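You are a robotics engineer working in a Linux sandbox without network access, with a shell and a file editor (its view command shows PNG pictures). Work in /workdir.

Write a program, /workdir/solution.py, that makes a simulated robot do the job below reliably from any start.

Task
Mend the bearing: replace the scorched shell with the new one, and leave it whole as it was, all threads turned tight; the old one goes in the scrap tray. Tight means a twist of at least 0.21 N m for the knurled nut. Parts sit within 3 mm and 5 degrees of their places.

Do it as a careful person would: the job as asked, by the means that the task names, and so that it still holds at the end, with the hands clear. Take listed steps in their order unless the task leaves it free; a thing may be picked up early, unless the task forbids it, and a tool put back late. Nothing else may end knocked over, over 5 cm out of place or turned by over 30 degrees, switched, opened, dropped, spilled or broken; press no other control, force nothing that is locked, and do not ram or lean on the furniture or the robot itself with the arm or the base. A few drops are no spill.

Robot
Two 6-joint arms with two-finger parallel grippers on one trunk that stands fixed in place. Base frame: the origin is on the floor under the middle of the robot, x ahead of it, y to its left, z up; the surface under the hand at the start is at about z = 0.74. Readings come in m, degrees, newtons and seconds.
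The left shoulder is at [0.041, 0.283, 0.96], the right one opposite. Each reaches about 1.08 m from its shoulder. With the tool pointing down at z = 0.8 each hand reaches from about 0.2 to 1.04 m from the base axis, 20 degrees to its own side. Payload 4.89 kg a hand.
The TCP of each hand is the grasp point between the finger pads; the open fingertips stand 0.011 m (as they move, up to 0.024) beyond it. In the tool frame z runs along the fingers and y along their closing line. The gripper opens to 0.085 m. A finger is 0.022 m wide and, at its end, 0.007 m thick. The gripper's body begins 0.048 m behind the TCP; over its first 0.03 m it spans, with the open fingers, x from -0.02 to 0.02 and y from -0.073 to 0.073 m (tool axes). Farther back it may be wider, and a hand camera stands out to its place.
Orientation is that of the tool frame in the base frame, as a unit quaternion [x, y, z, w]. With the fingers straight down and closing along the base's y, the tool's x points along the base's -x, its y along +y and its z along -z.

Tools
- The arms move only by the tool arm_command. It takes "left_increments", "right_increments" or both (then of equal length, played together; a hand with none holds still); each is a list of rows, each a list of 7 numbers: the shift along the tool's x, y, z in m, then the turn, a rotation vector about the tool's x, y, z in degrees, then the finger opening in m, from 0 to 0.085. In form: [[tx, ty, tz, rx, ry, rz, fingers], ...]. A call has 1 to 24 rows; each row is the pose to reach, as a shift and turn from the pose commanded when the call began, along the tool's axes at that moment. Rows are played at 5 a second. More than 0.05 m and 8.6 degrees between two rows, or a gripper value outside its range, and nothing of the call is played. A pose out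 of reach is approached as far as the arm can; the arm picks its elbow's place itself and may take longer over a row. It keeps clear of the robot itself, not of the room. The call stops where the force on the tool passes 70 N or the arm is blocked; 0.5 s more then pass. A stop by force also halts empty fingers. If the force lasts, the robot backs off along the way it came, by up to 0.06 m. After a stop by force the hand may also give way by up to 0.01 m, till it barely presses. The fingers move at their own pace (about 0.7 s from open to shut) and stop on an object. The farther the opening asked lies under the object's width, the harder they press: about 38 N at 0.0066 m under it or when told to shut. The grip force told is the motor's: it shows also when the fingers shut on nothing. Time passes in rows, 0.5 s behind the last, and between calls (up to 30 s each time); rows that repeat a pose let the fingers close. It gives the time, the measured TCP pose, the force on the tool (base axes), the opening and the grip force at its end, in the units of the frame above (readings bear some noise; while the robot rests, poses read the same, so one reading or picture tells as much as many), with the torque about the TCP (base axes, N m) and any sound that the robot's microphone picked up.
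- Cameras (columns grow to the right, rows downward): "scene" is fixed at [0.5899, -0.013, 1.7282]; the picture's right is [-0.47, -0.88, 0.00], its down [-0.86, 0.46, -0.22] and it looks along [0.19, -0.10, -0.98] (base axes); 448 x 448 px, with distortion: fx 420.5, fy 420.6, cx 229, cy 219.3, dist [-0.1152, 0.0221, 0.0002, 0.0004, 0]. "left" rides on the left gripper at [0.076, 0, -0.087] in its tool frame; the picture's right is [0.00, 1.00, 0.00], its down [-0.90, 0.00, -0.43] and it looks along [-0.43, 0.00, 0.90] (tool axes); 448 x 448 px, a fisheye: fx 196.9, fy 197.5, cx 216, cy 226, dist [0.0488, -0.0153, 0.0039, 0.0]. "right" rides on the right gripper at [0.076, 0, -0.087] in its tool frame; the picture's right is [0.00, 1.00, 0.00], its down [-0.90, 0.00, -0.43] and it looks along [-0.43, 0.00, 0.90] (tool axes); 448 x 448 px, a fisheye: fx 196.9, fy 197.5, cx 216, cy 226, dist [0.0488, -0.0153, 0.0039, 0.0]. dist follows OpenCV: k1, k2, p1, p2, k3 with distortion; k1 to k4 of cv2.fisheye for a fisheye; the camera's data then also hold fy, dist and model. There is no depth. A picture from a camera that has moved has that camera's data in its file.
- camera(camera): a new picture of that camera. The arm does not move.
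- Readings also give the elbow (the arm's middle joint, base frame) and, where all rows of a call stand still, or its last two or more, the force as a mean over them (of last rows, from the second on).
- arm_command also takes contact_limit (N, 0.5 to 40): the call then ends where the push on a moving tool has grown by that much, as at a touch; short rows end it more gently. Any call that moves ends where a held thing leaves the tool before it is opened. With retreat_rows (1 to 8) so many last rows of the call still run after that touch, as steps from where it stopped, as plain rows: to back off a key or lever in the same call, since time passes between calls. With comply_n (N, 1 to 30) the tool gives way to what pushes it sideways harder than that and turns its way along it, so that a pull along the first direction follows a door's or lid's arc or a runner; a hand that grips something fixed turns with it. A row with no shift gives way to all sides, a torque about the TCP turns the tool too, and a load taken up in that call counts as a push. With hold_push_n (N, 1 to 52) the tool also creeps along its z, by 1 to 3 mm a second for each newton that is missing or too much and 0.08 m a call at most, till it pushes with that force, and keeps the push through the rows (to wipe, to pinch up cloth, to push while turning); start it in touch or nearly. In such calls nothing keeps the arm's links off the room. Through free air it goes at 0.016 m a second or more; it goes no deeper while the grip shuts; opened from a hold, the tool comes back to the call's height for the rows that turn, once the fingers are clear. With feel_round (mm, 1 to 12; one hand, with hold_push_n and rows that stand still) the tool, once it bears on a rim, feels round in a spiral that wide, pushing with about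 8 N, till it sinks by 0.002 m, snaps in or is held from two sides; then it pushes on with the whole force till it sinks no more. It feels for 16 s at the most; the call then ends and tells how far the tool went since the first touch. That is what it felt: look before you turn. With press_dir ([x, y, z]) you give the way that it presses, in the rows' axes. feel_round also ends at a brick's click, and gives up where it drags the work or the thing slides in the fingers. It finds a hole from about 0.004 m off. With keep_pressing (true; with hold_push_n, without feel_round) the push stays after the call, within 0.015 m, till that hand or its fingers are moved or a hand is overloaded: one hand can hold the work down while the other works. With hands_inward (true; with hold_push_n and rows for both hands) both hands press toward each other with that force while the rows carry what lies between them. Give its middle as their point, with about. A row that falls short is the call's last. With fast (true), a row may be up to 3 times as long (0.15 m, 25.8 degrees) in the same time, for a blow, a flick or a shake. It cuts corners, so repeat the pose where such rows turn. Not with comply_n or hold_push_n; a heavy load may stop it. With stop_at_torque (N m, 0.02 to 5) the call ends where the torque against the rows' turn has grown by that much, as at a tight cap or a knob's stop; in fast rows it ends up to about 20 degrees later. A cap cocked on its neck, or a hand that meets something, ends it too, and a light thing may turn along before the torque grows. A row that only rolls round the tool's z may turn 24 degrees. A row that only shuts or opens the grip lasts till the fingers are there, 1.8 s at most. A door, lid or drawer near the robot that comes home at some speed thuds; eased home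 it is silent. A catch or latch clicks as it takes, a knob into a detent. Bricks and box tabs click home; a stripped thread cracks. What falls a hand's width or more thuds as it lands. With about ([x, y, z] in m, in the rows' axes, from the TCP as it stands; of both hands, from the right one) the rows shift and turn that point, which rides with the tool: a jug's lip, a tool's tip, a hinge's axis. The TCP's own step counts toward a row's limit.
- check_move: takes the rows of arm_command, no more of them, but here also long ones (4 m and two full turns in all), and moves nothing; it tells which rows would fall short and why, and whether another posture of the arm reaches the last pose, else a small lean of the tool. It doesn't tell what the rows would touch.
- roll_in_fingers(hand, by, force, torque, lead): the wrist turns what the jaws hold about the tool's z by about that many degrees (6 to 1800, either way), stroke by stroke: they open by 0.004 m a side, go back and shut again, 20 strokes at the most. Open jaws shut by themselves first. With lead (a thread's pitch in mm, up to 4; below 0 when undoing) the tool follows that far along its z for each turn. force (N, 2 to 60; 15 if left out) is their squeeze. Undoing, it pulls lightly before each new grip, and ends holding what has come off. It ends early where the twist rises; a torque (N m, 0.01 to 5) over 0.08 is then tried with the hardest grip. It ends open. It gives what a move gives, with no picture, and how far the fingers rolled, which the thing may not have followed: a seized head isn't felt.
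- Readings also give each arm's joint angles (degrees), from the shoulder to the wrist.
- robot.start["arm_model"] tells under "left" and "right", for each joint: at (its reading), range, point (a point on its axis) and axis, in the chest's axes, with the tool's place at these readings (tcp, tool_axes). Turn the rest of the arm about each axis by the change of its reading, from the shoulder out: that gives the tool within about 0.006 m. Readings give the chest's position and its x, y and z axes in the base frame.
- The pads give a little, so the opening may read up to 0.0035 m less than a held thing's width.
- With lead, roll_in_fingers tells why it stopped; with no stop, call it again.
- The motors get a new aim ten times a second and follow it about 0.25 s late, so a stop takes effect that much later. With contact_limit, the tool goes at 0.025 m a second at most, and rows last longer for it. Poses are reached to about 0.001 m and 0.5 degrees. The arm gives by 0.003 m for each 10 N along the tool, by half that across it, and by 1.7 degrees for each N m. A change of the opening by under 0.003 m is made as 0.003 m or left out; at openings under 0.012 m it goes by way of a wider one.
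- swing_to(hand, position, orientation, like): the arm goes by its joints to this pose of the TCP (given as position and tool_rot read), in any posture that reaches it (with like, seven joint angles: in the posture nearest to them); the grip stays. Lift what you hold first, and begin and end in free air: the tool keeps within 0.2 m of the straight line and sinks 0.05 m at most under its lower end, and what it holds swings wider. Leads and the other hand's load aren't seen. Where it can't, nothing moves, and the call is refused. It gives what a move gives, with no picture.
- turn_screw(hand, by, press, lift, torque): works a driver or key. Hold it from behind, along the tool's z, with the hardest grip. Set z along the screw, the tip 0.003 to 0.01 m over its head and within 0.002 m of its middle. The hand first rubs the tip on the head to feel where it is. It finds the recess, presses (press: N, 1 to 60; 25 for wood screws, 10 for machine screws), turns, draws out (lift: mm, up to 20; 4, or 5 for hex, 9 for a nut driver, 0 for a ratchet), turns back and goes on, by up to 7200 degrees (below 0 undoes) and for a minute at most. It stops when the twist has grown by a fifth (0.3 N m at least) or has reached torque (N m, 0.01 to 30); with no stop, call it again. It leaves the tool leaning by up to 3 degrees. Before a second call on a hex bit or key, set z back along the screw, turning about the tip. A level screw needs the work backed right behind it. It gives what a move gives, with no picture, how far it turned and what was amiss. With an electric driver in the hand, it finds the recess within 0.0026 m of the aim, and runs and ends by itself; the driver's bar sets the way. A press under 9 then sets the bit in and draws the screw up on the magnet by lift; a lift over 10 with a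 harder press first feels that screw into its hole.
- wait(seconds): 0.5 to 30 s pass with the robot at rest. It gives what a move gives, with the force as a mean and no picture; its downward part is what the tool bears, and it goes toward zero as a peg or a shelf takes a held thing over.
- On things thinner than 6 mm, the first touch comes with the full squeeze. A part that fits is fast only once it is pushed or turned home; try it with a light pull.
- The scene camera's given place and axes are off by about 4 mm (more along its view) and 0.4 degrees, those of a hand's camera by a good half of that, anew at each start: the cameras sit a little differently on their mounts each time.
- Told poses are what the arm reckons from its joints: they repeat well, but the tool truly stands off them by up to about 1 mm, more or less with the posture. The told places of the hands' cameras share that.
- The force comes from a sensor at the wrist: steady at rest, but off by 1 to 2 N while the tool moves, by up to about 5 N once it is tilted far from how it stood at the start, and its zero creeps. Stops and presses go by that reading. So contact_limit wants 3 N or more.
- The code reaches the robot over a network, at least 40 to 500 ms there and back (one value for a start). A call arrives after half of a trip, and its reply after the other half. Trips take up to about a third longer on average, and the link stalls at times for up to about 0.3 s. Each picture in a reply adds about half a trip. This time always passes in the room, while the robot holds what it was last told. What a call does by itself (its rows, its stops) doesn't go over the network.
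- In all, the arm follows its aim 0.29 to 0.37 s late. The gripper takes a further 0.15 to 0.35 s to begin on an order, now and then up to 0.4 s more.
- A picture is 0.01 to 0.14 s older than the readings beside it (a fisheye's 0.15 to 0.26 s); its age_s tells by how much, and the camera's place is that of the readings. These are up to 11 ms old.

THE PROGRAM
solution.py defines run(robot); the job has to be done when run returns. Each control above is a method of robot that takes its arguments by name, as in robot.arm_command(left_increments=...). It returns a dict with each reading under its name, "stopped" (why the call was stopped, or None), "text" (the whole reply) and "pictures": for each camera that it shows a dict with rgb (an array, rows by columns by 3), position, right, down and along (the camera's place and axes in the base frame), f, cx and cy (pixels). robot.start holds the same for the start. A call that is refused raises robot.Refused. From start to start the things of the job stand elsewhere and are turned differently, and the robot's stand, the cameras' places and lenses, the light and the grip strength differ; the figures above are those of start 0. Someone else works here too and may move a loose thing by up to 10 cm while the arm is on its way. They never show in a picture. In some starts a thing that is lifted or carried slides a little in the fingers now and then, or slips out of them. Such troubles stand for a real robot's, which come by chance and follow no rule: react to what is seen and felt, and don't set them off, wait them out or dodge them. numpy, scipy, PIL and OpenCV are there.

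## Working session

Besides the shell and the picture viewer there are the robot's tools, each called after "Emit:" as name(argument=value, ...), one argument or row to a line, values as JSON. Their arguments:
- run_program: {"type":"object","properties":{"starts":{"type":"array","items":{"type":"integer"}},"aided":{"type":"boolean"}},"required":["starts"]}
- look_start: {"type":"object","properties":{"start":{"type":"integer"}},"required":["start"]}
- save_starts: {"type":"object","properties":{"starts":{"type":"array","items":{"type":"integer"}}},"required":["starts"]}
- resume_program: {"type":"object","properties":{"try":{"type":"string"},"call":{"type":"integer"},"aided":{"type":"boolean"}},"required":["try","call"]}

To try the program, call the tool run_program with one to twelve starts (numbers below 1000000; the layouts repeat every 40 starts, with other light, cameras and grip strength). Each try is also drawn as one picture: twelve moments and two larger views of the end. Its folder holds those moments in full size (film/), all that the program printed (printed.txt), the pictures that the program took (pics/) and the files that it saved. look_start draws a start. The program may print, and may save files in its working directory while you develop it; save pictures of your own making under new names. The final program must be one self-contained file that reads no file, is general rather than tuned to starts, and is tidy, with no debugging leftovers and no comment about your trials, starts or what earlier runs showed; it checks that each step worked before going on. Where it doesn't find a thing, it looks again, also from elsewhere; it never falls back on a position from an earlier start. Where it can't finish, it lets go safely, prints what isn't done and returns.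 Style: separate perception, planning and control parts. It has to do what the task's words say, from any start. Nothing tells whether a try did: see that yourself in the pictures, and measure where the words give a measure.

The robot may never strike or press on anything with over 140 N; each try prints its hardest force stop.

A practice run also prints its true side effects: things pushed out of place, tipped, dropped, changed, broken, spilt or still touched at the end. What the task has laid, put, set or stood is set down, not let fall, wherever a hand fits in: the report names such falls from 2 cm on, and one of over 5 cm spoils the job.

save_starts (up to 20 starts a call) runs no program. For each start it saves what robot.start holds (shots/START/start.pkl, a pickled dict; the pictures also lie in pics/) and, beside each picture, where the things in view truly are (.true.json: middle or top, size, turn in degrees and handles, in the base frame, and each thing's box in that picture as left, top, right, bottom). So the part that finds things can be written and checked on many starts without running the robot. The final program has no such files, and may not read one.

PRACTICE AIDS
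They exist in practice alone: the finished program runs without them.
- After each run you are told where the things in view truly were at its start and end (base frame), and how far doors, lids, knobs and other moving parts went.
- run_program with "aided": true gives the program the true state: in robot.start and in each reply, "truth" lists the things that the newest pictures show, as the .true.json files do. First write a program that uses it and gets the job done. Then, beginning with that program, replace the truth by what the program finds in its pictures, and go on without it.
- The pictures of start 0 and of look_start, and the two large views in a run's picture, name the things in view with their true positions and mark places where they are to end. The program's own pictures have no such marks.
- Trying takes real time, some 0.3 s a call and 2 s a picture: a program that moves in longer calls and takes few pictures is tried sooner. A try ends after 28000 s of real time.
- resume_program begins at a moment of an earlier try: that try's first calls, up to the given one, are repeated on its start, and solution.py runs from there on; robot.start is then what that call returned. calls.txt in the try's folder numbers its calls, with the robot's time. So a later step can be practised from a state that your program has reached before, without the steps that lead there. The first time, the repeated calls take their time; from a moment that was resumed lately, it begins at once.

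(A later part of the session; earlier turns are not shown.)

```bash
cd /workdir; cat src/00_head.py src/10_geom.py src/20_models.py src/25_kinds.py
```

```text
"""Mend a split bearing: nuts off, cap off, swap the upper shell, cap on, nuts on and tight.

Lengths are in metres and angles in degrees unless a name says otherwise. A pose is a 4 x 4 matrix.
The file has five parts: geometry, part models, perception, planning and control; the job follows them.
"""
from collections import namedtuple
from itertools import islice, product

import cv2
import numpy as np
from scipy import ndimage
from scipy.spatial import ConvexHull, KDTree
from scipy.spatial.transform import Rotation

MM = 0.001


# ======================================================================================================
# Geometry
# ======================================================================================================

def pose(position=(0, 0, 0), rotation=None):
    result = np.eye(4)
    result[:3, 3] = position
    if rotation is not None:
        result[:3, :3] = rotation
    return result


def shift(x=0.0, y=0.0, z=0.0):
    return pose((x, y, z))


def turn(axis, degrees):
    """A turn about 'x', 'y', 'z' or about a vector."""
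    vector = np.eye(3)['xyz'.index(axis)] if isinstance(axis, str) else unit(axis)
    return pose(rotation=Rotation.from_rotvec(vector * np.radians(degrees)).as_matrix())


def small_motion(step):
    """The pose for three shifts (m) followed by a rotation vector (rad)."""
    return pose(step[:3], Rotation.from_rotvec(step[3:]).as_matrix())


def motion_of(frame):
    """The inverse of small_motion."""
    return np.r_[frame[:3, 3], Rotation.from_matrix(frame[:3, :3]).as_rotvec()]


def inverse(frame):
    return pose(-frame[:3, :3].T @ frame[:3, 3], frame[:3, :3].T)


def carry(frame, points):
    return np.asarray(points, float) @ frame[:3, :3].T + frame[:3, 3]


def unit(vector):
    vector = np.asarray(vector, float)
    return vector / np.maximum(np.linalg.norm(vector, axis=-1, keepdims=True), 1e-12)


def wrap(degrees, period=360.0):
    return (degrees + period / 2) % period - period / 2


def heading(frame):
    """The direction of a frame's x axis, seen from above."""
    return np.degrees(np.arctan2(frame[1, 0], frame[0, 0]))


def lean(frame):
    """The angle between a frame's z axis and straight up."""
    return np.degrees(np.arccos(np.clip(frame[2, 2], -1, 1)))


def angle_between(first, second):
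    return np.degrees(np.linalg.norm(motion_of(inverse(first) @ second)[3:]))


def roll_between(first, second):
    """The part of the turn from one pose to another that goes round their own z."""
    change = first[..., :3, :3].swapaxes(-1, -2) @ second[..., :3, :3]
    return np.degrees(np.arctan2(change[..., 1, 0] - change[..., 0, 1], change[..., 0, 0] + change[..., 1, 1]))


def distance(first, second):
    return np.linalg.norm(first[:3, 3] - second[:3, 3])


def gap(first, second):
    """The distance between points, seen from above."""
    return np.linalg.norm(np.subtract(first, second)[..., :2], axis=-1)


def lifted(frame, height):
    return shift(z=height) @ frame


def at_height(frame, height):
    return lifted(frame, height - frame[2, 3])


def distances_to_line(points, start, end):
    """How far points lie from the line between two others, seen from above."""
    offsets, line = points[:, :2] - start[:2], end[:2] - start[:2]
    shares = np.clip(offsets @ line / max(line @ line, 1e-12), 0, 1)
    return np.linalg.norm(offsets - shares[:, None] * line, axis=1)


def box_clearance(boxes, points):
    """The least distance from any of the boxes (n x 3 x 2) to any of the points; below zero inside a box."""
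    beyond = np.maximum(boxes[:, :, 0] - points[:, None], points[:, None] - boxes[:, :, 1])
    distances = np.linalg.norm(np.maximum(beyond, 0), axis=2) + np.minimum(beyond.max(2, initial=-1), 0)
    return distances.min(initial=1.0)


def convex_hull(points):
    return points[ConvexHull(points).vertices]


def circle(radius, centre=(0, 0), start=0, end=360, sides=24):
    """Corners of a round outline or of an arc of it, anticlockwise if end > start."""
    whole = abs(end - start) == 360
    count = sides if whole else max(2, round(sides * abs(end - start) / 360)) + 1
    angles = np.radians(np.linspace(start, end, count, endpoint=not whole))
    return [(centre[0] + radius * np.cos(a), centre[1] + radius * np.sin(a)) for a in angles]


def rounded_box(half_x, half_y, radius=0.0):
    if not radius:
        return [(half_x, half_y), (-half_x, half_y), (-half_x, -half_y), (half_x, -half_y)]
    signs = ((1, 1), (-1, 1), (-1, -1), (1, -1))
    return [corner for k, (sx, sy) in enumerate(signs)
            for corner in circle(radius, (sx * (half_x - radius), sy * (half_y - radius)), 90 * k, 90 * k + 90, 16)]


class Prism:
    """An outline (mm; anticlockwise, holes clockwise) drawn out along z, or an x-z outline along y."""

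    def __init__(self, loops, low, high, colour, along='z'):
        self.loops = [np.array(loop, float) * MM for loop in loops]
        self.colour = colour
        self.axes = np.eye(3) if along == 'z' else np.array([[1.0, 0, 0], [0, 0, -1], [0, 1, 0]])
        self.low, self.high = (low * MM, high * MM) if along == 'z' else (-high * MM, -low * MM)
        self.starts = np.vstack(self.loops)
        self.sides = np.vstack([np.roll(loop, -1, 0) - loop for loop in self.loops])
        box_low, box_high = np.r_[self.starts.min(0), self.low], np.r_[self.starts.max(0), self.high]
        self.middle, self.radius = (box_low + box_high) / 2, np.linalg.norm(box_high - box_low) / 2
        self.corners = np.array([(*(start + share * side), level) for start, side in zip(self.starts, self.sides)
                                 for share in (0, 0.5) for level in (self.low, self.high)]) @ self.axes.T

    def _in_outline(self, points):
        rise = points[:, 1, None] - self.starts[:, 1]
        crosses = (rise >= 0) != (rise >= self.sides[:, 1])
        slope = self.sides[:, 0] / np.where(np.abs(self.sides[:, 1]) < 1e-12, 1e-12, self.sides[:, 1])
        return (crosses & (points[:, 0, None] < self.starts[:, 0] + rise * slope)).sum(1) % 2 == 1

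    def contains(self, points):
        local = points @ self.axes
        inside = (local[:, 2] > self.low) & (local[:, 2] < self.high)
        inside[inside] = self._in_outline(local[inside])
        return inside

    def first_hit(self, eye, directions):
        """How far each unit ray from the eye goes before it meets the prism."""
        eye, directions = eye @ self.axes, directions @ self.axes
        result = np.full(len(directions), np.inf)
        near = np.linalg.norm(np.cross(directions, self.middle - eye), axis=1) < self.radius
        rays = directions[near]
        reach = np.full(len(rays), np.inf)
        with np.errstate(divide='ignore', invalid='ignore'):
            for level in (self.low, self.high):
                t = np.nan_to_num((level - eye[2]) / rays[:, 2], nan=-1, posinf=-1, neginf=-1)
                reach = np.where((t > 0) & self._in_outline(eye[:2] + t[:, None] * rays[:, :2]),
                                 np.minimum(reach, t), reach)
            offset = self.starts - eye[:2]
            cross = rays[:, 0, None] * self.sides[:, 1] - rays[:, 1, None] * self.sides[:, 0]
            t = (offset[:, 0] * self.sides[:, 1] - offset[:, 1] * self.sides[:, 0]) / cross
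            share = (offset[:, 0] * rays[:, 1, None] - offset[:, 1] * rays[:, 0, None]) / cross
            level = eye[2] + t * rays[:, 2, None]
            wall = (t > 0) & (share >= 0) & (share <= 1) & (level > self.low) & (level < self.high)
        result[near] = np.minimum(reach, np.where(wall, t, np.inf).min(1, initial=np.inf))
        return result

    def edges(self, spacing):
        """Rows of: a point on an edge, its direction, the two faces' normals, and whether it is a crease."""
        rows, up = [], np.array([0, 0, 1.0])
        for loop in self.loops:
            sides = np.c_[np.roll(loop, -1, 0) - loop, np.zeros(len(loop))]
            normals = np.cross(unit(sides), up)
            for k, (corner, side, normal) in enumerate(zip(loop, sides, normals)):
                for share in _spread(np.linalg.norm(side), spacing):
                    for level, face in ((self.low, -up), (self.high, up)):
                        rows.append([np.r_[corner, level] + share * side, unit(side), normal, face, [1, 0, 0]])
                crease = normal @ normals[k - 1] < 0.85
                for share in _spread(self.high - self.low, spacing):
                    point = np.r_[corner, self.low + share * (self.high - self.low)]
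                    rows.append([point, up, normal, normals[k - 1], [crease, 0, 0]])
        rows = np.array(rows, float)
        return np.c_[(rows[:, :4] @ self.axes.T).reshape(-1, 12), rows[:, 4, 0]]

    def surface(self, spacing):
        """Rows of: a point on the surface and its normal."""
        low, high = self.starts.min(0), self.starts.max(0)
        grid = np.array([(low[0] + a * (high[0] - low[0]), low[1] + b * (high[1] - low[1]))
                         for a in _spread(high[0] - low[0], spacing) for b in _spread(high[1] - low[1], spacing)])
        rows = [[(*point, level), (0, 0, face)] for point in grid[self._in_outline(grid)]
                for level, face in ((self.low, -1), (self.high, 1))]
        lengths = np.linalg.norm(self.sides, axis=1)
        ends = np.cumsum(lengths)
        for way in _spread(ends[-1], spacing) * ends[-1]:
            k = np.searchsorted(ends, way)
            side = self.sides[k] / lengths[k]
            point = self.starts[k] + side * (way - ends[k] + lengths[k])
            rows += [[(*point, self.low + share * (self.high - self.low)), (side[1], -side[0], 0)]
                     for share in _spread(self.high - self.low, spacing)]
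        return (np.array(rows, float) @ self.axes.T).reshape(-1, 6)


def _spread(length, spacing):
    count = max(1, round(length / spacing))
    return (np.arange(count) + 0.5) / count


class Shape:
    """A rigid thing made of prisms, with sample points on its edges and on its faces."""

    def __init__(self, prisms, spacing=2 * MM):
        self.prisms = prisms
        edges = np.vstack([prism.edges(spacing) for prism in prisms])
        self.edges = edges[self._stands_out(edges)]
        faces = [prism.surface(2 * spacing) for prism in prisms]
        colours = np.concatenate([[prism.colour] * len(rows) for prism, rows in zip(prisms, faces)])
        faces = np.vstack(faces)
        outside = ~self.contains(faces[:, :3] + 0.2 * MM * faces[:, 3:])
        self.points, self.normals, self.colours = faces[outside, :3], faces[outside, 3:], colours[outside]
        self.outline = self.edges[:, :3]
        self.hull = convex_hull(self.outline)
        self.middle = (self.outline.min(0) + self.outline.max(0)) / 2
        self.radius = np.linalg.norm(self.outline - self.middle, axis=1).max()

    def _stands_out(self, edges):
        """Leaves out edges that are buried in the shape or lie in one of its flat faces."""
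        first = edges[:, 6:9]
        second = np.cross(edges[:, 3:6], first)
        angles = np.radians(np.arange(12) * 30 + 14)
        filled = sum(self.contains(edges[:, :3] + 0.3 * MM * (np.cos(a) * first + np.sin(a) * second)).astype(int)
                     for a in angles)
        return (filled < 12) & ((filled != 6) | (edges[:, 12] == 0))

    def contains(self, points):
        return np.any([prism.contains(points) for prism in self.prisms], axis=0)

    def first_hit(self, place, eye, directions):
        local_eye, local_directions = carry(inverse(place), eye), directions @ place[:3, :3]
        return np.min([prism.first_hit(local_eye, local_directions) for prism in self.prisms], axis=0)

    def lowest(self, place):
        return carry(place, self.hull)[:, 2].min()



# ======================================================================================================
# Models of the gripper and the parts (mm; the bearing's frame lies in the middle of the shaft, with
# x along the cap, y along the shaft and z up; every loose part has its origin in the middle of its foot)
# ======================================================================================================

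NOMINAL_TABLE = 0.74
SHAFT_HEIGHT = 46 * MM
STUD_OFFSET = 42 * MM
STUD_TOP = 40.3 * MM
CAP_TOP = 30 * MM
THREAD_START = 37.5 * MM
THREAD_PITCH = 1.25 * MM
NUT_HEIGHT = 17 * MM
TRAY_FLOOR = 4 * MM
FULL_OPENING = 0.085
CAMERA_PLACE = np.array([0.076, 0.0, -0.087, 1.0])
DOWN = pose(rotation=np.diag([-1.0, 1.0, -1.0]))


def tip_reach(opening):
    """How far the fingertips stand beyond the TCP at this opening."""
    return float(np.interp(opening, [0.0, 0.028, 0.035, 0.045, 0.060, 0.085],
                           [0.0238, 0.0234, 0.0230, 0.0217, 0.0189, 0.0107]))


class Gripper:
    """The room that the gripper takes between two openings, as boxes in the tool frame."""

    def __init__(self, narrowest, widest=None):
        widest = narrowest if widest is None else widest
        inner, outer = narrowest / 2 / MM, widest / 2 / MM
        tip, base = tip_reach(narrowest) / MM, tip_reach(widest) / MM
        finger = [(-11, 11, inner, outer + 7.5, base - 8, tip), (-11.5, 11.5, inner, outer + 15, base - 34, tip - 7),
                  (-19, 19, min(inner, 8), outer + 29, base - 58, tip - 34)]
        body = [(-20, 20, -min(73, outer + 52), min(73, outer + 52), -95, -48), (-45, 45, -45, 45, -240, -82),
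                (-68, -40, -22, 22, -145, -82), (40, 106, -22, 22, -130, -76)]
        mirrored = [(x0, x1, -y1, -y0, z0, z1) for x0, x1, y0, y1, z0, z1 in finger]
        self.boxes = np.array(finger + mirrored + body).reshape(-1, 3, 2) * MM
        self.corners = np.array([corner for box in self.boxes for corner in product(*box)])

    def clearance(self, tool, points):
        """The least distance from the gripper to any of the points; below zero if one lies inside it."""
        return box_clearance(self.boxes, carry(inverse(tool), points))

    def first_hit(self, place, eye, directions):
        """As for a shape, for rays from the hand's own camera, whose box is the last one."""
        eye, directions = carry(inverse(place), eye), directions @ place[:3, :3]
        spans = (self.boxes[:-1] - eye[:, None]) / np.where(directions == 0, 1e-12, directions)[:, None, :, None]
        enter, leave = spans.min(3).max(2), spans.max(3).min(2)
        return np.where((enter < leave) & (enter > 0), enter, np.inf).min(1)


def arch(half, top, chamfer):
    return [(half, 0), (half, top - chamfer), (half - chamfer, top), (chamfer - half, top),
            (-half, top - chamfer), (-half, 0)]


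def hole(radius, centre=(0, 0)):
    return circle(radius, centre, 360, 0, 12)


def shell_prisms(colour, way_up=1):
    def section(outline):
        return [[(way_up * x, way_up * z) for x, z in outline + circle(15.2, start=180, end=0)]]

    flange = section(arch(24.8, 28.5, 6.8))
    return [Prism(flange, 18.9, 22.3, colour, 'y'), Prism(flange, -22.3, -18.9, colour, 'y'),
            Prism(section(arch(20, 20.8, 7.9)), -18.9, 18.9, colour, 'y')]


def housing_prisms():
    prisms = [Prism([rounded_box(80, 30, 8.5)], -46, -34, 'blue'), Prism([rounded_box(55.7, 17.9)], -34, 0, 'blue'),
              Prism([circle(15.2, sides=32)], -24.5, 24.5, 'steel', 'y'), *shell_prisms('bronze', -1)[:2]]
    for side in (-1, 1):
        prisms += [Prism([circle(18, sides=32)], *sorted((side * 24.5, side * 60.6)), 'steel', 'y'),
                   Prism([circle(8.4, (side * 68.7, 0), sides=12)], -34, -30, 'dark'),
                   Prism([circle(3.65, (side * 42, 0), sides=12)], 0, 38.1, 'steel'),
                   Prism([circle(2.9, (side * 42, 0), sides=12)], 38.1, 40.3, 'steel')]
    return prisms


def cap_prisms():
    bridge = [(28.8, 0), (28.8, 30), (-28.8, 30), (-28.8, 0)] + arch(20.6, 21.6, 8.5)[::-1]
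    wing = [(28.8, 13.8), (28.8, -13.8)] + circle(13.8, (42, 0), -90, 90), hole(4.8, (42, 0))
    return [Prism([bridge], -17.4, 17.4, 'blue', 'y'), Prism([circle(5.8, sides=12)], 30, 45, 'brass'),
            *(Prism([[(side * x, side * y) for x, y in loop] for loop in wing], 0, 30, 'blue') for side in (-1, 1))]


def nut_prisms(x=0, foot=0):
    return [Prism([circle(radius, (x, 0), sides=sides), hole(4.7, (x, 0))], foot + low, foot + high, 'steel')
            for radius, sides, low, high in ((8.7, 24, 0, 5), (13.75, 32, 5, 17))]


def tray_prisms():
    outline = rounded_box(65, 60, 10)
    return [Prism([outline], 0, 4, 'red'), Prism([outline, rounded_box(62, 57, 7)[::-1]], 4, 32, 'red')]


def board_prisms():
    return [Prism([rounded_box(45, 45, 5)], 0, 14, 'wood')]


PAD_HALF_WIDTH = 11 * MM
Grasp = namedtuple('Grasp', 'tool width opening gripper cost')
Grasp.__doc__ = """The tool's pose in a part's frame, the width gripped, the opening to come in with, the room
that the gripper takes meanwhile, and a cost that grows as the hold gets poorer."""


def strip(start, end, count=13):
    return np.linspace(start, end, count)


def grasps_across(shape, closing, width, contacts, pitches, depths, sideways=(0,), cost=0.0):
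    """Grasps that close along one axis of a part on the contact points given (mm, in the plane between the
    pads). Pitch 0 comes from above, or else from the side; depth is how far the fingertips pass the middle
    of the contacts."""
    closing, contacts = unit(closing), np.asarray(contacts, float) * MM
    width, opening = width * MM, width * MM + 13 * MM
    gripper, grasps = Gripper(width + 2 * MM, opening), []
    for pitch, depth, aside, flip in product(pitches, depths, sideways, (1, -1)):
        inward = turn(closing, pitch)[:3, :3] @ ((0, -1.0, 0) if closing[2] else (0, 0, -1.0))
        across = np.cross(closing, inward)
        tips = contacts.mean(0) + (depth * inward + aside * across) * MM
        tool = pose(tips - tip_reach(width) * inward, np.c_[flip * across, flip * closing, inward])
        on_pad = contacts[((contacts - tips) @ inward < 0) & (np.abs((contacts - tips) @ across) < PAD_HALF_WIDTH)]
        purchase = np.linalg.norm(np.ptp(on_pad, axis=0)) if len(on_pad) else 0.0
        if purchase > 6 * MM and gripper.clearance(tool, shape.outline) > 0.5 * MM:
            grasps.append(Grasp(tool, width, opening, gripper, cost + 10 * MM / purchase + abs(aside) / 20))
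    return grasps


def shell_grasps(shape):
    flange = [(x, 0, z) for x in range(-24, 25, 3) for z in range(1, 29, 3)
              if np.hypot(x, z) > 15.2 and abs(x) + z < 46]
    over_shaft = [(x, 0, z) for x in (-8, 0, 8) for z in (20, 22, 28)]
    others = grasps_across(shape, (0, 1, 0), 44.9, flange, range(0, 360, 15), (-4, 2, 8), (-8, 0, 8), 0.3)
    others += grasps_across(shape, (1, 0, 0), 40.0, [(0, y, z) for y in (-9, 9) for z in (1, 5, 12)], (0, 180), [2.5],
                            cost=0.6)
    for end in (-20.6, 20.6):
        others += grasps_across(shape, (1, 0, 0), 49.6, strip((0, end, 0), (0, end, 21)), range(0, 360, 15),
                                (0, 6), (-6, 0, 6), 1.0)
    return grasps_across(shape, (0, 1, 0), 44.9, over_shaft, [0], [3.5]), others


def cap_grasps(shape):
    oiler = strip((0, 0, 31), (0, 0, 45))
    face = [(x, 0, z) for x in range(-27, 28, 3) for z in range(1, 30, 3) if abs(x) > 21 or z > 22]
    others = grasps_across(shape, (0, 1, 0), 34.8, face, range(0, 360, 15), (2, 8), cost=1.5)
    others += grasps_across(shape, (1, 0, 0), 12.9, oiler, (-50, -45, -40, 40, 45, 50), (1, 2.5), (-5, -3, 3, 5), cost=1.5)
    for side, pitch in ((1, 0), (-1, 180)):
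        crown = [(x, side * y, 25.8) for x in (-9, 9) for y in (8, 17)]
        others += grasps_across(shape, (0, 0, 1), 8.4, crown, [pitch], [4.6], cost=1.5)
    return (grasps_across(shape, (1, 0, 0), 12.9, oiler, [0], [6])
            + grasps_across(shape, (0, 1, 0), 12.9, oiler, [0], [6], cost=1.0), others)


def nut_grasps(shape):
    def all_round(*how):
        grasps = grasps_across(shape, (0, 1, 0), 28.0, strip((0, 0, 5), (0, 0, 17)), *how)
        return [grasp._replace(tool=way @ grasp.tool) for way in [turn('z', angle) for angle in range(0, 180, 15)]
                for grasp in grasps]

    return all_round([0], [7.5]), all_round(range(0, 360, 15), (0.9, 3, 6), (-5.5, -3, 0, 3, 5.5), 0.5)


class Kind:
    """A kind of thing: its shape, telling colour and symmetry about z, the score of a clear sighting, the
    ways it can rest, the grasps that suit its seat on the bearing, and all its grasps."""

    def __init__(self, prisms, colour, period, clear_score, spacing, other_rests=(), grasps=lambda shape: ([], [])):
        self.shape = Shape(prisms, spacing * MM)
        self.colour, self.period, self.clear_score = colour, period, clear_score
        self.rests = [self.grounded(way) for way in (np.eye(4), *other_rests)]
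        self.seating, others = grasps(self.shape)
        self.grasps = self.seating + others
        self.hull = convex_hull(self.shape.points[self.shape.colours == colour])
        self.turns = np.array([turn('z', angle) for angle in range(0, 360, period)])

    def grounded(self, way):
        """The thing turned this way, with its middle over the origin and its lowest point on z = 0."""
        middle = carry(way, self.shape.middle)
        return shift(-middle[0], -middle[1], -self.shape.lowest(way)) @ way

    def twins(self, place):
        """The poses that look the same as this one."""
        return place @ self.turns

    def alike(self, place, other):
        """Whether two poses differ by no more than a fit can make up for."""
        return (distance(place, other) < 12 * MM
                and np.einsum('kij,ij->k', self.twins(place)[:, :3, :3], other[:3, :3]).max() > 2.87)

    def twin_like(self, place, other):
        return min(self.twins(place), key=lambda twin: angle_between(twin, other))


SHELL_RESTS = turn('y', 90), turn('x', 90), turn('x', 180)
HOUSING = Kind(housing_prisms(), 'blue', 180, 0.6, 2.5)
NEW_SHELL = Kind(shell_prisms('bronze'), 'bronze', 180, 0.68, 2, SHELL_RESTS, shell_grasps)
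OLD_SHELL = Kind(shell_prisms('scorched'), 'scorched', 180, 0.6, 2, SHELL_RESTS, shell_grasps)
CAP = Kind(cap_prisms(), 'blue', 180, 0.68, 2, [turn('x', 90), turn('x', 128.5)], cap_grasps)
NUT = Kind(nut_prisms(), 'steel', 15, 0.7, 1.5, [turn('y', 44), turn('y', 90), turn('y', 180)], nut_grasps)
TRAY = Kind(tray_prisms(), 'red', 180, 0.5, 4)
BOARD = Kind(board_prisms(), 'wood', 90, 0.4, 4)
BEARING = Kind(housing_prisms() + shell_prisms('scorched') + cap_prisms()
               + nut_prisms(-42, 30) + nut_prisms(42, 30), 'blue', 180, 0.55, 2.5)
```

```bash
cd /workdir; cat src/30_fit.py src/35_find.py
```

```text
# ======================================================================================================
# Perception: pictures, and fitting part models to their edges
# ======================================================================================================

FINE_REACHES = (5, 3, 2, 1.5)
WIDE_REACHES = (18, 14, 11, 8, 6, *FINE_REACHES)


class Estimate:
    """A pose under estimation, and how far it may stray from its first value along and about its own axes."""

    def __init__(self, value, mm=0.0, degrees=0.0):
        self.prior, self.value = value.copy(), value.copy()
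        self.spread = np.r_[np.broadcast_to(mm, 3) * MM, np.radians(np.broadcast_to(degrees, 3))]

    @property
    def free(self):
        return self.spread.any()

    def restart(self):
        self.value = self.prior.copy()


class Body:
    """A shape that sits at an offset from an estimated pose."""

    def __init__(self, shape, estimate, offset=np.eye(4)):
        self.shape, self.offset = shape, offset
        self.estimate = estimate if isinstance(estimate, Estimate) else Estimate(estimate)

    @property
    def place(self):
        return self.estimate.value @ self.offset


def disc(radius):
    size = 2 * int(round(radius)) + 1
    return cv2.getStructuringElement(cv2.MORPH_ELLIPSE, (size, size))


def log_colours(image):
    """Redness, yellowness and brightness; differences in these hardly depend on a camera's gain or cast."""
    red, green, blue = np.moveaxis(np.log(image + 8.0), 2, 0)
    return np.dstack([red - green, green - blue, green])


def table_tint(rgb):
    """The colour of the wooden table: the warmest of the large, mildly coloured areas of a wide view."""
    colours = log_colours(cv2.GaussianBlur(np.asarray(rgb, np.float32), (0, 0), 0.8)).reshape(-1, 3)
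    colours = colours[(np.abs(colours[:, 0] - colours[:, 1]) < 0.22) & (np.abs(colours[:, 2] - 4.7) < 0.7)]
    warmth, levels = colours[:, 0] + colours[:, 1], np.arange(-0.4, 1.1, 0.02)
    counts = ndimage.gaussian_filter1d(np.histogram(warmth, levels)[0].astype(float), 1.2)
    peaks = (counts == ndimage.maximum_filter1d(counts, 5)) & (counts > 0.08 * counts.max())
    return np.median(colours[np.abs(warmth - levels[:-1][peaks][-1] - 0.01) < 0.04], axis=0)


def colour_masks(image, tint):
    """The pixels that have each of the colours which tell the things apart."""
    redness, yellowness, brightness = np.moveaxis(log_colours(image) - tint, 2, 0)
    plain = (np.abs(redness) < 0.04) & (np.abs(yellowness) < 0.04) & (np.abs(brightness) < 0.5)
    brightness = brightness - (np.median(brightness[plain]) if plain.sum() > 1000 else 0.0)
    warmth, skew = redness + yellowness, redness - yellowness
    blue = (redness < -0.3) & (yellowness < -0.33)
    return {'table': (np.abs(warmth + 0.01) < 0.15) & (np.abs(skew) < 0.12) & (brightness > -0.9) & (brightness < 0.27),
            'wood': (warmth > -0.12) & (warmth < 0.25) & (skew < 0.03) & (brightness >= 0.27),
            'bronze': (yellowness > 0.2) & ((redness > 0.06) | (image[..., 0] > 240)) & (skew < 0),
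            'red': (redness > 0.3) & (yellowness < 0.5 * redness),
            'blue': blue,
            'steel': (warmth <= -0.15) & ~blue & (brightness > -0.7),
            'scorched': (brightness < -0.55) & (warmth > -0.22) & (redness < 0.3) & (yellowness < 0.2)}


class View:
    """A picture with its lens, its camera's place (corrected by the mount's estimate) and what blocks it."""

    def __init__(self, picture, tint, mount, blockers=()):
        self.image = cv2.GaussianBlur(np.asarray(picture['rgb'], np.float32), (0, 0), 0.6)
        self.masks = colour_masks(self.image, tint)
        axes = Rotation.from_matrix(np.c_[picture['right'], picture['down'], picture['along']]).as_matrix()
        self.told = pose(picture['position'], axes)
        self.mount, self.blockers = mount, list(blockers)
        self.focal = np.array([picture['f'], picture.get('fy', picture['f'])], float)
        self.centre = np.array([picture['cx'], picture['cy']], float)
        self.fisheye = picture.get('model') == 'fisheye'
        self.dist = np.r_[np.asarray(picture.get('dist', ()), float), np.zeros(5)][:5]
        self.size = np.array(self.image.shape[1::-1])
        self.hidden = self._hidden_pixels()

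    def _hidden_pixels(self):
        columns, rows = np.meshgrid(*(np.arange(1.5, length, 4) for length in self.size))
        pixels = np.c_[columns.ravel(), rows.ravel()]
        hidden = ~self.covers(pixels, 0)
        rays = self.rays(pixels[~hidden])
        hits = [body.shape.first_hit(body.place, self.eye, rays) for body in self.blockers]
        hidden[~hidden] = np.isfinite(np.min(hits + [np.full(len(rays), np.inf)], axis=0))
        return cv2.resize(hidden.reshape(rows.shape).astype(np.uint8), tuple(self.size), interpolation=0) > 0

    @property
    def frame(self):
        return self.told @ self.mount.value

    @property
    def eye(self):
        return self.frame[:3, 3]

    def pixels_of(self, local):
        """Pixels of points that are given in the camera's own axes."""
        k = self.dist
        if self.fisheye:
            radial = np.maximum(np.hypot(local[:, 0], local[:, 1]), 1e-9)
            angle = np.arctan2(radial, local[:, 2])
            bent = angle * (1 + angle ** 2 * (k[0] + angle ** 2 * (k[1] + angle ** 2 * (k[2] + angle ** 2 * k[3]))))
            flat = local[:, :2] * (bent / radial)[:, None]
        else:
            x, y = np.clip(local[:, :2] / np.maximum(local[:, 2:], 1e-6), -1.1, 1.1).T
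            r2 = x * x + y * y
            gain = 1 + r2 * (k[0] + r2 * (k[1] + r2 * k[4]))
            flat = np.c_[x * gain + 2 * k[2] * x * y + k[3] * (r2 + 2 * x * x),
                         y * gain + 2 * k[3] * x * y + k[2] * (r2 + 2 * y * y)]
        return flat * self.focal + self.centre

    def project(self, points):
        return self.pixels_of(carry(inverse(self.frame), points))

    def rays(self, pixels):
        """Unit directions, in the base frame, of the rays through these pixels."""
        pixels = np.asarray(pixels, float).reshape(-1, 1, 2)
        matrix = np.array([[self.focal[0], 0, self.centre[0]], [0, self.focal[1], self.centre[1]], [0, 0, 1]])
        flat = (cv2.fisheye.undistortPoints(pixels, matrix, self.dist[:4]) if self.fisheye
                else cv2.undistortPoints(pixels, matrix, self.dist)).reshape(-1, 2)
        return unit(np.c_[flat, np.ones(len(flat))]) @ self.frame[:3, :3].T

    def on_level(self, pixels, height):
        """Where the rays through these pixels meet a level plane."""
        rays = self.rays(pixels)
        return self.eye + rays * ((height - self.eye[2]) / np.minimum(rays[:, 2], -0.05))[:, None]

    def covers(self, pixels, margin=3):
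        inside = np.all((pixels >= margin) & (pixels < self.size - 1 - margin), axis=1)
        if self.fisheye:
            inside &= np.linalg.norm(pixels - self.centre, axis=1) < self.size.min() / 2 - 4 - margin
        return inside

    def sample(self, pixels):
        """The picture's colours at an array of pixels (... x 2)."""
        flat = pixels.reshape(-1, 2).astype(np.float32)
        padded = np.vstack([flat, np.zeros((1024 - len(flat) % 1024, 2), np.float32)]).reshape(-1, 1024, 2)
        values = cv2.remap(self.image, padded, None, cv2.INTER_LINEAR, borderMode=cv2.BORDER_REPLICATE)
        return values.reshape(-1, 3)[:len(flat)].reshape(*pixels.shape[:-1], 3)

    def shows(self, mask, points):
        """For each point, whether it lies in the picture on a pixel of the mask."""
        pixels = self.project(points)
        columns, rows = np.clip(np.round(pixels), 0, self.size - 1).astype(int).T
        return mask[rows, columns] & self.covers(pixels, 0) & ((points - self.eye) @ self.frame[:3, 2] > 0)

    def scale(self, point):
        """Pixels for each metre at a point."""
        return self.focal[0] / np.linalg.norm(point - self.eye)

    def silhouette(self, bodies, colour=None, margin=2):
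        """A mask of the bodies, or of where they show a colour; higher pieces cover lower ones."""
        mask = np.zeros(self.hidden.shape, np.uint8)
        pieces = [(carry(body.place, prism.corners), prism.colour) for body in bodies for prism in body.shape.prisms]
        for corners, own_colour in sorted(pieces, key=lambda piece: piece[0][:, 2].max()):
            if ((corners - self.eye) @ self.frame[:3, 2]).min() > 0:
                outline = cv2.convexHull(np.round(self.project(corners)).astype(np.int32))
                cv2.fillConvexPoly(mask, outline, int(colour in (None, own_colour)))
        return cv2.dilate(mask, disc(margin)) > 0

    def sees(self, points, bodies=()):
        """Which points lie in the picture with nothing in front of them."""
        seen = self.covers(self.project(points))
        if seen.any():
            offsets = points[seen] - self.eye
            distances = np.linalg.norm(offsets, axis=1)
            free = np.ones(len(offsets), bool)
            for body in [*bodies, *self.blockers]:
                hits = body.shape.first_hit(body.place, self.eye, offsets / distances[:, None])
                free &= hits > distances - 0.3 * MM
            seen[seen] = free
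        return seen

    def visible_edges(self, body, bodies):
        """Indices of the body's edge samples that should show as edges in this picture."""
        edges, place = body.shape.edges, body.place
        sight = edges[:, :3] - carry(inverse(place), self.eye)
        first, second = (sight * edges[:, 6:9]).sum(1) < 0, (sight * edges[:, 9:12]).sum(1) < 0
        end_on = np.abs((unit(sight) * edges[:, 3:6]).sum(1)) > 0.96
        chosen = np.nonzero(np.where(edges[:, 12] > 0, first | second, first != second) & ~end_on)[0]
        outward = unit(edges[chosen, 6:9] + edges[chosen, 9:12])
        return chosen[self.sees(carry(place, edges[chosen, :3] + 0.15 * MM * outward), bodies)]


class EdgeMatch:
    """For the visible edge samples of one body in one view: the picture's edge found next to each."""

    STEP = 0.5
    CLEAR_EDGE = 8.0

    def __init__(self, view, body, bodies, reach):
        self.view, self.body = view, body
        self.chosen = view.visible_edges(body, bodies)
        edges = body.shape.edges[self.chosen]
        self.points = carry(body.offset, edges[:, :3])
        pixels = view.project(carry(body.place, edges[:, :3]))
        along = unit(view.project(carry(body.place, edges[:, :3] + 0.1 * MM * edges[:, 3:6])) - pixels)
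        self.across = np.c_[-along[:, 1], along[:, 0]]
        steps = np.arange(-reach - 2 * self.STEP, reach + 2.1 * self.STEP, self.STEP)
        line = pixels[:, None] + steps[:, None] * self.across[:, None]
        profile = sum(view.sample(line + side * along[:, None]) for side in (-1, 0, 1)) / 3
        slope = np.linalg.norm(profile[:, 2:] - profile[:, :-2], axis=2) / (2 * self.STEP)
        before, here, after, steps = slope[:, :-2], slope[:, 1:-1], slope[:, 2:], steps[2:-2]
        appeal = np.sqrt(here) * np.exp(-0.5 * (steps / (0.6 * reach)) ** 2) * ((here >= before) & (here > after))
        rows, best = np.arange(len(pixels)), appeal.argmax(1)
        before, here, after = before[rows, best], here[rows, best], after[rows, best]
        fine = np.clip(0.5 * (after - before) / np.maximum(2 * here - before - after, 1e-6), -0.5, 0.5)
        self.found = pixels + (steps[best] + fine * self.STEP)[:, None] * self.across
        self.strength = np.clip((here - 2.0) / self.CLEAR_EDGE, 0, 1) * (appeal[rows, best] > 0)

    def linearised(self):
        """The misses in pixels, and how they change with small motions of the body and of the camera."""
        body_to_camera = inverse(self.view.frame) @ self.body.estimate.value
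        local = carry(body_to_camera, self.points)
        pixels = self.view.pixels_of(local)
        slope = np.stack([((self.view.pixels_of(local + 1e-5 * axis) - pixels) * self.across).sum(1) / 1e-5
                          for axis in np.eye(3)], axis=1)
        own = slope @ body_to_camera[:3, :3]
        misses = ((pixels - self.found) * self.across).sum(1)
        return misses, np.c_[own, np.cross(self.points, own)], -np.c_[slope, np.cross(local, slope)]

    def agreement(self):
        """For each sample, 1 where a clear edge lies right on it, down to 0 where there is none."""
        return self.strength * np.exp(-0.5 * (self.linearised()[0] / 0.7) ** 2)


def fit_edges(views, bodies, reaches=FINE_REACHES, scenery=()):
    """Moves the free estimates of the bodies and of the cameras' mounts till the models' edges lie on
    those of the pictures. Gives the share of the models' edges that the pictures bear out."""
    unknowns = [e for e in dict.fromkeys([b.estimate for b in bodies] + [v.mount for v in views]) if e.free]
    spread = np.maximum(np.concatenate([e.spread for e in unknowns] + [[]]), 1e-8)
    matches = []
    for reach in reaches:
        matches = [EdgeMatch(view, body, [*bodies, *scenery], reach) for view in views for body in bodies]
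        for _ in range(3 if unknowns else 0):
            strayed = np.concatenate([motion_of(inverse(e.prior) @ e.value) for e in unknowns])
            normal, pull = np.eye(len(spread)), -strayed / spread
            for match in matches:
                misses, by_body, by_camera = match.linearised()
                slopes = np.zeros((len(misses), len(spread)))
                for estimate, block in ((match.body.estimate, by_body), (match.view.mount, by_camera)):
                    if estimate.free:
                        column = 6 * unknowns.index(estimate)
                        slopes[:, column:column + 6] = block * spread[column:column + 6]
                weights = match.strength / (1 + (misses / (0.35 * reach)) ** 2) / (0.5 + 0.1 * reach ** 2)
                normal += slopes.T @ (slopes * weights[:, None])
                pull -= slopes.T @ (misses * weights)
            for estimate, step in zip(unknowns, (np.linalg.solve(normal, pull) * spread).reshape(-1, 6)):
                estimate.value = estimate.value @ small_motion(step)
    borne_out = np.concatenate([match.agreement() for match in matches])
    return borne_out.sum() / max(len(borne_out), 20)



# ======================================================================================================
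# Perception: finding things, and the bare parts of the table
# ======================================================================================================

Sighting = namedtuple('Sighting', 'place score freedom', defaults=[None])
Sighting.__doc__ = 'A pose, how well the pictures bear it out, and the freedom (mm, degrees) that its fit had.'
Patch = namedtuple('Patch', 'centre extents on_table')
Patch.__doc__ = 'A patch of one colour: its middle pixel, how far it extends in each direction, and its surroundings.'
DIRECTIONS = np.array(circle(1.0, sides=16))
LEVEL_FREEDOM, FULL_FREEDOM, SEAT_FREEDOM = ((8, 8, 0), (0, 0, 15)), (8, 15), ((0.7, 0.7, 3), 1)
BOARD_HEIGHT = 14 * MM
NUT_FLIP = shift(z=NUT_HEIGHT) @ turn('x', 180)


def unexplained_colour(view, kind, known, scale):
    """A mask of where a kind's colour shows outside the known bodies, without specks and small holes."""
    mask = view.masks[kind.colour] & ~view.hidden & ~view.silhouette(known, kind.colour)
    mask = cv2.morphologyEx(mask.astype(np.uint8), cv2.MORPH_OPEN, disc(max(1, 2.2 * MM * scale)))
    mask = cv2.morphologyEx(mask, cv2.MORPH_CLOSE, disc(0.07 * kind.shape.radius * scale))
    gaps = ndimage.label(mask == 0)[0]
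    return mask | (np.bincount(gaps.ravel()) < (16 * MM * scale) ** 2)[gaps]


def cores(view, kind, mask, scale):
    """Yields masks of the cores of things, each with the margin (pixels) that it lacks. Slimming frees a thing
    that touches something of its own colour; a nut also shows by its dark hole."""
    for slimming in np.round(np.array([0, 5, 9]) * MM * scale):
        yield cv2.erode(mask, disc(slimming)), slimming
    if kind is NUT:
        grey = view.image.mean(2)
        holes = grey < 0.55 * cv2.morphologyEx(grey, cv2.MORPH_CLOSE, disc(6 * MM * scale))
        yield cv2.erode(mask, disc(6 * MM * scale)) & holes, np.round(11 * MM * scale)


def find_patches(view, kind, known, table):
    """Patches of a kind's colour and about its size, which none of the known bodies accounts for."""
    scale = view.focal[0] / max(view.eye[2] - table, 0.1)
    mask, explained = unexplained_colour(view, kind, known, scale), view.hidden | view.silhouette(known)
    patches = []
    for core, margin in cores(view, kind, mask, scale):
        for contour in cv2.findContours(core, cv2.RETR_LIST, cv2.CHAIN_APPROX_SIMPLE)[0]:
            centre, radius = cv2.minEnclosingCircle(contour)
            expected = kind.shape.radius * view.scale(view.on_level(centre, table)[0])
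            if cv2.contourArea(contour, True) <= 0 and 0.35 * expected < radius + margin < 1.7 * expected:
                inside = cv2.dilate(cv2.fillConvexPoly(np.zeros_like(mask), cv2.convexHull(contour), 1), disc(margin))
                ring = (cv2.dilate(inside, disc(3 + 0.15 * expected)) > cv2.dilate(inside, disc(2))) & ~explained
                on_table = ((view.masks['table'] | view.masks['wood'])[ring].sum() + 10) / (ring.sum() + 10)
                patches.append(Patch(np.array(centre), (contour[:, 0] @ DIRECTIONS.T).max(0) + margin + 0.5, on_table))
                mask[inside > 0] = 0
    return patches


def match_outline(view, kind, patch, ways, levels):
    """Poses, each a way of lying on one of the levels, ranked by how well their outline matches a patch's."""
    ways = np.array([lifted(way, level) for level in levels for way in ways])
    middles = ways[:, :3, :3] @ kind.shape.middle + ways[:, :3, 3]
    hulls = (kind.hull - kind.shape.middle) @ ways[:, :3, :3].transpose(0, 2, 1)
    pixels = np.tile(patch.centre, (len(ways), 1))
    for _ in range(2):
        centres = view.on_level(pixels, middles[:, 2])
        outlines = view.project((hulls + centres[:, None]).reshape(-1, 3)).reshape(len(ways), -1, 2)
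        gaps = patch.extents - (outlines @ DIRECTIONS.T).max(1)
        steps = gaps @ DIRECTIONS * 2 / len(DIRECTIONS)
        pixels = pixels + steps
    misfits = np.abs(gaps - steps @ DIRECTIONS.T).mean(1) / patch.extents.mean()
    ways[:, :3, 3] += view.on_level(pixels, middles[:, 2]) - middles
    return [Sighting(ways[k], max(0.0, 1 - 3 * misfits[k])) for k in np.argsort(misfits)]


def varied(kind, guesses, count):
    """The first few guesses that differ from one another."""
    chosen = []
    for guess in guesses:
        if not any(kind.alike(guess.place, other.place) for other in chosen):
            chosen.append(guess)
        if len(chosen) == count:
            break
    return chosen


def ways_of_resting(kind, rest):
    """Poses on z = 0 in one of a kind's rests, turned every way."""
    return [turn('z', angle) @ rest for angle in range(0, kind.period if abs(rest[2, 2]) > 0.99 else 360, 15)]


def ways_of_leaning(kind, tilts, step):
    """Poses on z = 0 that are tilted by these angles, towards any side and turned in steps about their own z."""
    return [kind.grounded(turn('z', towards) @ turn('y', tilt) @ turn('z', own))
            for tilt, towards, own in product(tilts, range(0, 360, 30), range(0, kind.period, step))]


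def colour_agreement(view, kind, place, known):
    """The share of a thing's visible upper faces that has their colours in the picture."""
    shape = kind.shape
    normals = shape.normals @ place[:3, :3].T
    points = carry(place, shape.points) + 0.3 * MM * normals
    seen = (normals[:, 2] > 0.3) & ((unit(view.eye - points) * normals).sum(1) > 0.2)
    seen[seen] = view.sees(points[seen], [Body(shape, place), *known])
    groups = [(colour, points[seen & (shape.colours == colour)]) for colour in view.masks]
    return np.mean([view.shows(view.masks[colour], group).sum() / max(len(group), 8) for colour, group in groups
                    if colour == kind.colour or len(group) > 0.2 * seen.sum()])


def refine(kind, place, views, known, freedom, reaches=FINE_REACHES, pivot=None):
    """Fits a pose to pictures, with this freedom along and about the axes of a pivot (else of its middle).
    The score tells how well the pictures' edges and colours bear the pose out."""
    pivot = pose(carry(place, kind.shape.middle)) if pivot is None else pivot
    body = Body(kind.shape, Estimate(pivot, *freedom), inverse(pivot) @ place)
    for view in views:
        view.mount.restart()
    edges = fit_edges(views, [body], reaches, known)
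    colour = np.mean([colour_agreement(view, kind, body.place, known) for view in views])
    return Sighting(body.place, edges * min(1.0, 0.3 + colour), freedom)


def plausibility(kind, place, view, known, table):
    """Near 1 for a pose in the open; less if it sinks into the table or into known things, or hides behind them."""
    shape = kind.shape
    points = carry(place, shape.points - 1.5 * MM * shape.normals)[::1 + len(shape.points) // 200]
    ranges = np.linalg.norm(points - view.eye, axis=1)
    buried, hidden = np.zeros((2, len(points)), bool)
    for body in known:
        buried |= body.shape.contains(carry(inverse(body.place), points))
        hidden |= body.shape.first_hit(body.place, view.eye, unit(points - view.eye)) < ranges
    sunk = max(0.0, table - shape.lowest(place) - 2 * MM)
    return np.exp(-sunk / (15 * MM) - max(0.0, buried.mean() - 0.05) / 0.15) * min(1.0, 1.4 - hidden.mean())


def touches(kind, place, known):
    """Whether a thing at this place has one of the known bodies to lean on."""
    own = KDTree(carry(place, kind.shape.outline))
    return any(own.query(carry(body.place, body.shape.points), distance_upper_bound=5 * MM)[0].min() < np.inf
               for body in known)


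def judge(kind, place, views, known, table, freedom):
    """Refines the pose of a thing at rest, and weighs its score by how likely a thing is to lie like that."""
    reaches = FINE_REACHES if kind.grasps else WIDE_REACHES
    place, score, _ = refine(kind, place, views, known, freedom, reaches)
    if kind is NUT and lean(place) > 170:
        # An upturned nut's collar is steel on steel: even a faint one tells it from an upright nut.
        upright = refine(kind, place @ NUT_FLIP, views, known, freedom).score
        score = max(score, 1.05 * upright) if score > 0.76 * upright else score
    if freedom is FULL_FREEDOM or kind.shape.lowest(place) > table + 3 * MM:
        score *= (0.93 if freedom is FULL_FREEDOM else 1.0) if touches(kind, place, known) else 0.75
    return Sighting(place, score * plausibility(kind, place, views[-1], known, table), freedom)


def best_first(sightings):
    return sorted(sightings, key=lambda sighting: -sighting.score)


def rough_sightings(view, kind, known, table):
    """Where things of a kind seem to stand in a wide view, the likeliest first."""
    sightings = []
    for patch in find_patches(view, kind, known, table):
        best = match_outline(view, kind, patch, ways_of_resting(kind, kind.rests[0]), [table])[0]
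        steepness = -unit(best.place[:3, 3] - view.eye)[2]
        if patch.on_table > 0.3 and steepness > 0.35:
            colour = colour_agreement(view, kind, best.place, known)
            sightings.append(Sighting(best.place, (0.2 + best.score) * (0.2 + colour) * min(1.0, 0.3 + patch.on_table)))
    return best_first(sightings)


def levels_under(view, patch, known, table):
    """The heights on which a loose thing that shows as this patch may lie."""
    ray = view.rays(patch.centre)
    reach = min([body.shape.first_hit(body.place, view.eye, ray)[0] for body in known], default=np.inf)
    behind = max(table, view.eye[2] + ray[0, 2] * reach)
    return [behind] + [level for level in (table, table + BOARD_HEIGHT) if abs(level - behind) > 6 * MM]


def find_poses(kind, view, known, table, near, radius):
    """Poses, however they lie, for a thing that shows close to a point; the best first."""
    def off(patch):
        return min(gap(view.on_level(patch.centre, level)[0], near) for level in (table, near[2]))

    least_on_table = 0.45 if kind is NUT else 0.2
    patches = sorted(find_patches(view, kind, known, table), key=off)
    patches = [patch for patch in patches if patch.on_table > least_on_table and off(patch) < radius][:4]

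    def fits(ways, count, resting):
        for patch in patches:
            under = levels_under(view, patch, known, table) if kind.grasps else [table]
            for guess in varied(kind, match_outline(view, kind, patch, ways, under), count):
                level = resting and kind.shape.lowest(guess.place) < table + BOARD_HEIGHT + MM
                yield judge(kind, guess.place, [view], known, table, LEVEL_FREEDOM if level else FULL_FREEDOM)

    sightings = [fit for rest in kind.rests for fit in fits(ways_of_resting(kind, rest), 8 if kind.grasps else 3, True)]
    if kind.grasps and all(sighting.score < kind.clear_score for sighting in sightings):
        sightings += fits(ways_of_leaning(kind, [20], 15), 12, False)
        sightings += fits(ways_of_leaning(kind, [45, 75, 105, 135, 160], 30), 20, False)
    return best_first(sightings)


def fit_held(kind, tool, place, view, known):
    """Fits a thing between the fingers: first as it was gripped, then as it may have slid or turned there."""
    pads, spin = tool @ shift(z=15 * MM), 3.0 if kind is CAP else 0.5
    firm, loose = ((1.5, 0.3, 0.7), (0.3, 0.5, spin)), ((4, 0.3, 4), (1.5, 10, 2 * spin))
    gripped = refine(kind, place, [view], known, firm, FINE_REACHES, pads)
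    if gripped.score > kind.clear_score:
        return gripped
    slides = [pads @ shift(x, 0, z) @ turn('y', angle) @ inverse(pads)
              for x, z, angle in product((0, -4 * MM, 4 * MM), (0, 5 * MM), (0, -12, 12))]
    others = [refine(kind, slide @ place, [view], known, loose, (6, 4, 3, 2, 1.5), pads) for slide in slides]
    others = [other for other in others if distance(pads, other.place @ inverse(place) @ pads) < 11 * MM]
    if kind is NUT:
        others.append(refine(kind, place @ NUT_FLIP, [view], known, firm, pivot=pads))
    return max([gripped, *(other._replace(score=other.score - 0.04) for other in others)], key=lambda fit: fit.score)


class TableMap:
    """Which parts of the table have been seen bare, and what unknown things may stand on the rest."""

    CELL = 5 * MM
    CORNER = np.array([0.0, -0.9])
    SLOPE, TALLEST, NEARBY = 2.0, 0.28, 0.08

    def __init__(self):
        self.evidence = np.zeros((280, 360))
        self.centres = self.CORNER + self.CELL * (np.indices(self.evidence.shape).reshape(2, -1).T + 0.5)
        self.clutter = self.clutter_nearby = self.inland = np.zeros(self.evidence.shape)

    def add(self, view, known, table):
        """Weighs a picture in; near views count for more than far ones, and new ones for more than old."""
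        points = np.c_[self.centres, np.full(len(self.centres), table)]
        offsets = points - view.eye
        distances = np.linalg.norm(offsets, axis=1)
        in_view = (-offsets[:, 2] > 0.45 * distances) & view.shows(~view.hidden, points)
        explained = in_view & view.shows(view.silhouette(known, None, 3), points)
        self.evidence.ravel()[explained] = np.maximum(self.evidence.ravel()[explained], 0)
        seen = in_view & ~explained
        votes = np.where(view.shows(view.masks['table'], points[seen]), 1, -1) * (view.focal[0] / distances[seen]) ** 2
        old = self.evidence.ravel()[seen]
        self.evidence.ravel()[seen] = old * (1 - 0.6 * np.minimum(1, np.abs(votes) / (np.abs(old) + 1))) + votes
        bare = cv2.morphologyEx((self.evidence > 0).astype(np.uint8), cv2.MORPH_OPEN, disc(3))
        pieces = ndimage.label(cv2.dilate(bare | self.footprints(known), disc(4)))[0] * bare
        if pieces.any():
            largest = bare * (pieces == 1 + np.bincount(pieces.ravel())[1:].argmax())
            top = cv2.fillConvexPoly(np.zeros_like(bare), cv2.convexHull(cv2.findNonZero(largest)), 1)
            self.inland = self.CELL * ndimage.distance_transform_edt(top)
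            covered = ndimage.binary_fill_holes(self.evidence < 0) & (largest == 0) & (self.evidence != 0)
            covered = cv2.morphologyEx(covered.astype(np.uint8), cv2.MORPH_OPEN, disc(2))
            depth = self.CELL * ndimage.distance_transform_edt(covered)
            self.clutter = np.minimum(self.SLOPE * depth, self.TALLEST) * (self.inland > 0.02)
            self.clutter_nearby = cv2.dilate(self.clutter.astype(np.float32), disc(self.NEARBY / self.CELL))

    def at(self, layer, points):
        cells = np.clip(((points[..., :2] - self.CORNER) / self.CELL).astype(int), 0, np.array(layer.shape) - 1)
        return layer[cells[..., 0], cells[..., 1]]

    def footprints(self, bodies):
        mask = np.zeros(self.evidence.shape, np.uint8)
        for body in bodies:
            cells = (carry(body.place, body.shape.hull)[:, 1::-1] - self.CORNER[::-1]) / self.CELL
            cv2.fillConvexPoly(mask, cv2.convexHull(cells.astype(np.int32)), 1)
        return mask

    def room(self, bodies):
        """For each cell, how far it lies from the bodies and from all that is not bare table."""
        taken = cv2.morphologyEx((self.evidence <= 0).astype(np.uint8), cv2.MORPH_OPEN, np.ones((2, 2), np.uint8))
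        return self.CELL * ndimage.distance_transform_edt(((taken | self.footprints(bodies)) == 0) & (self.inland > 0))
```

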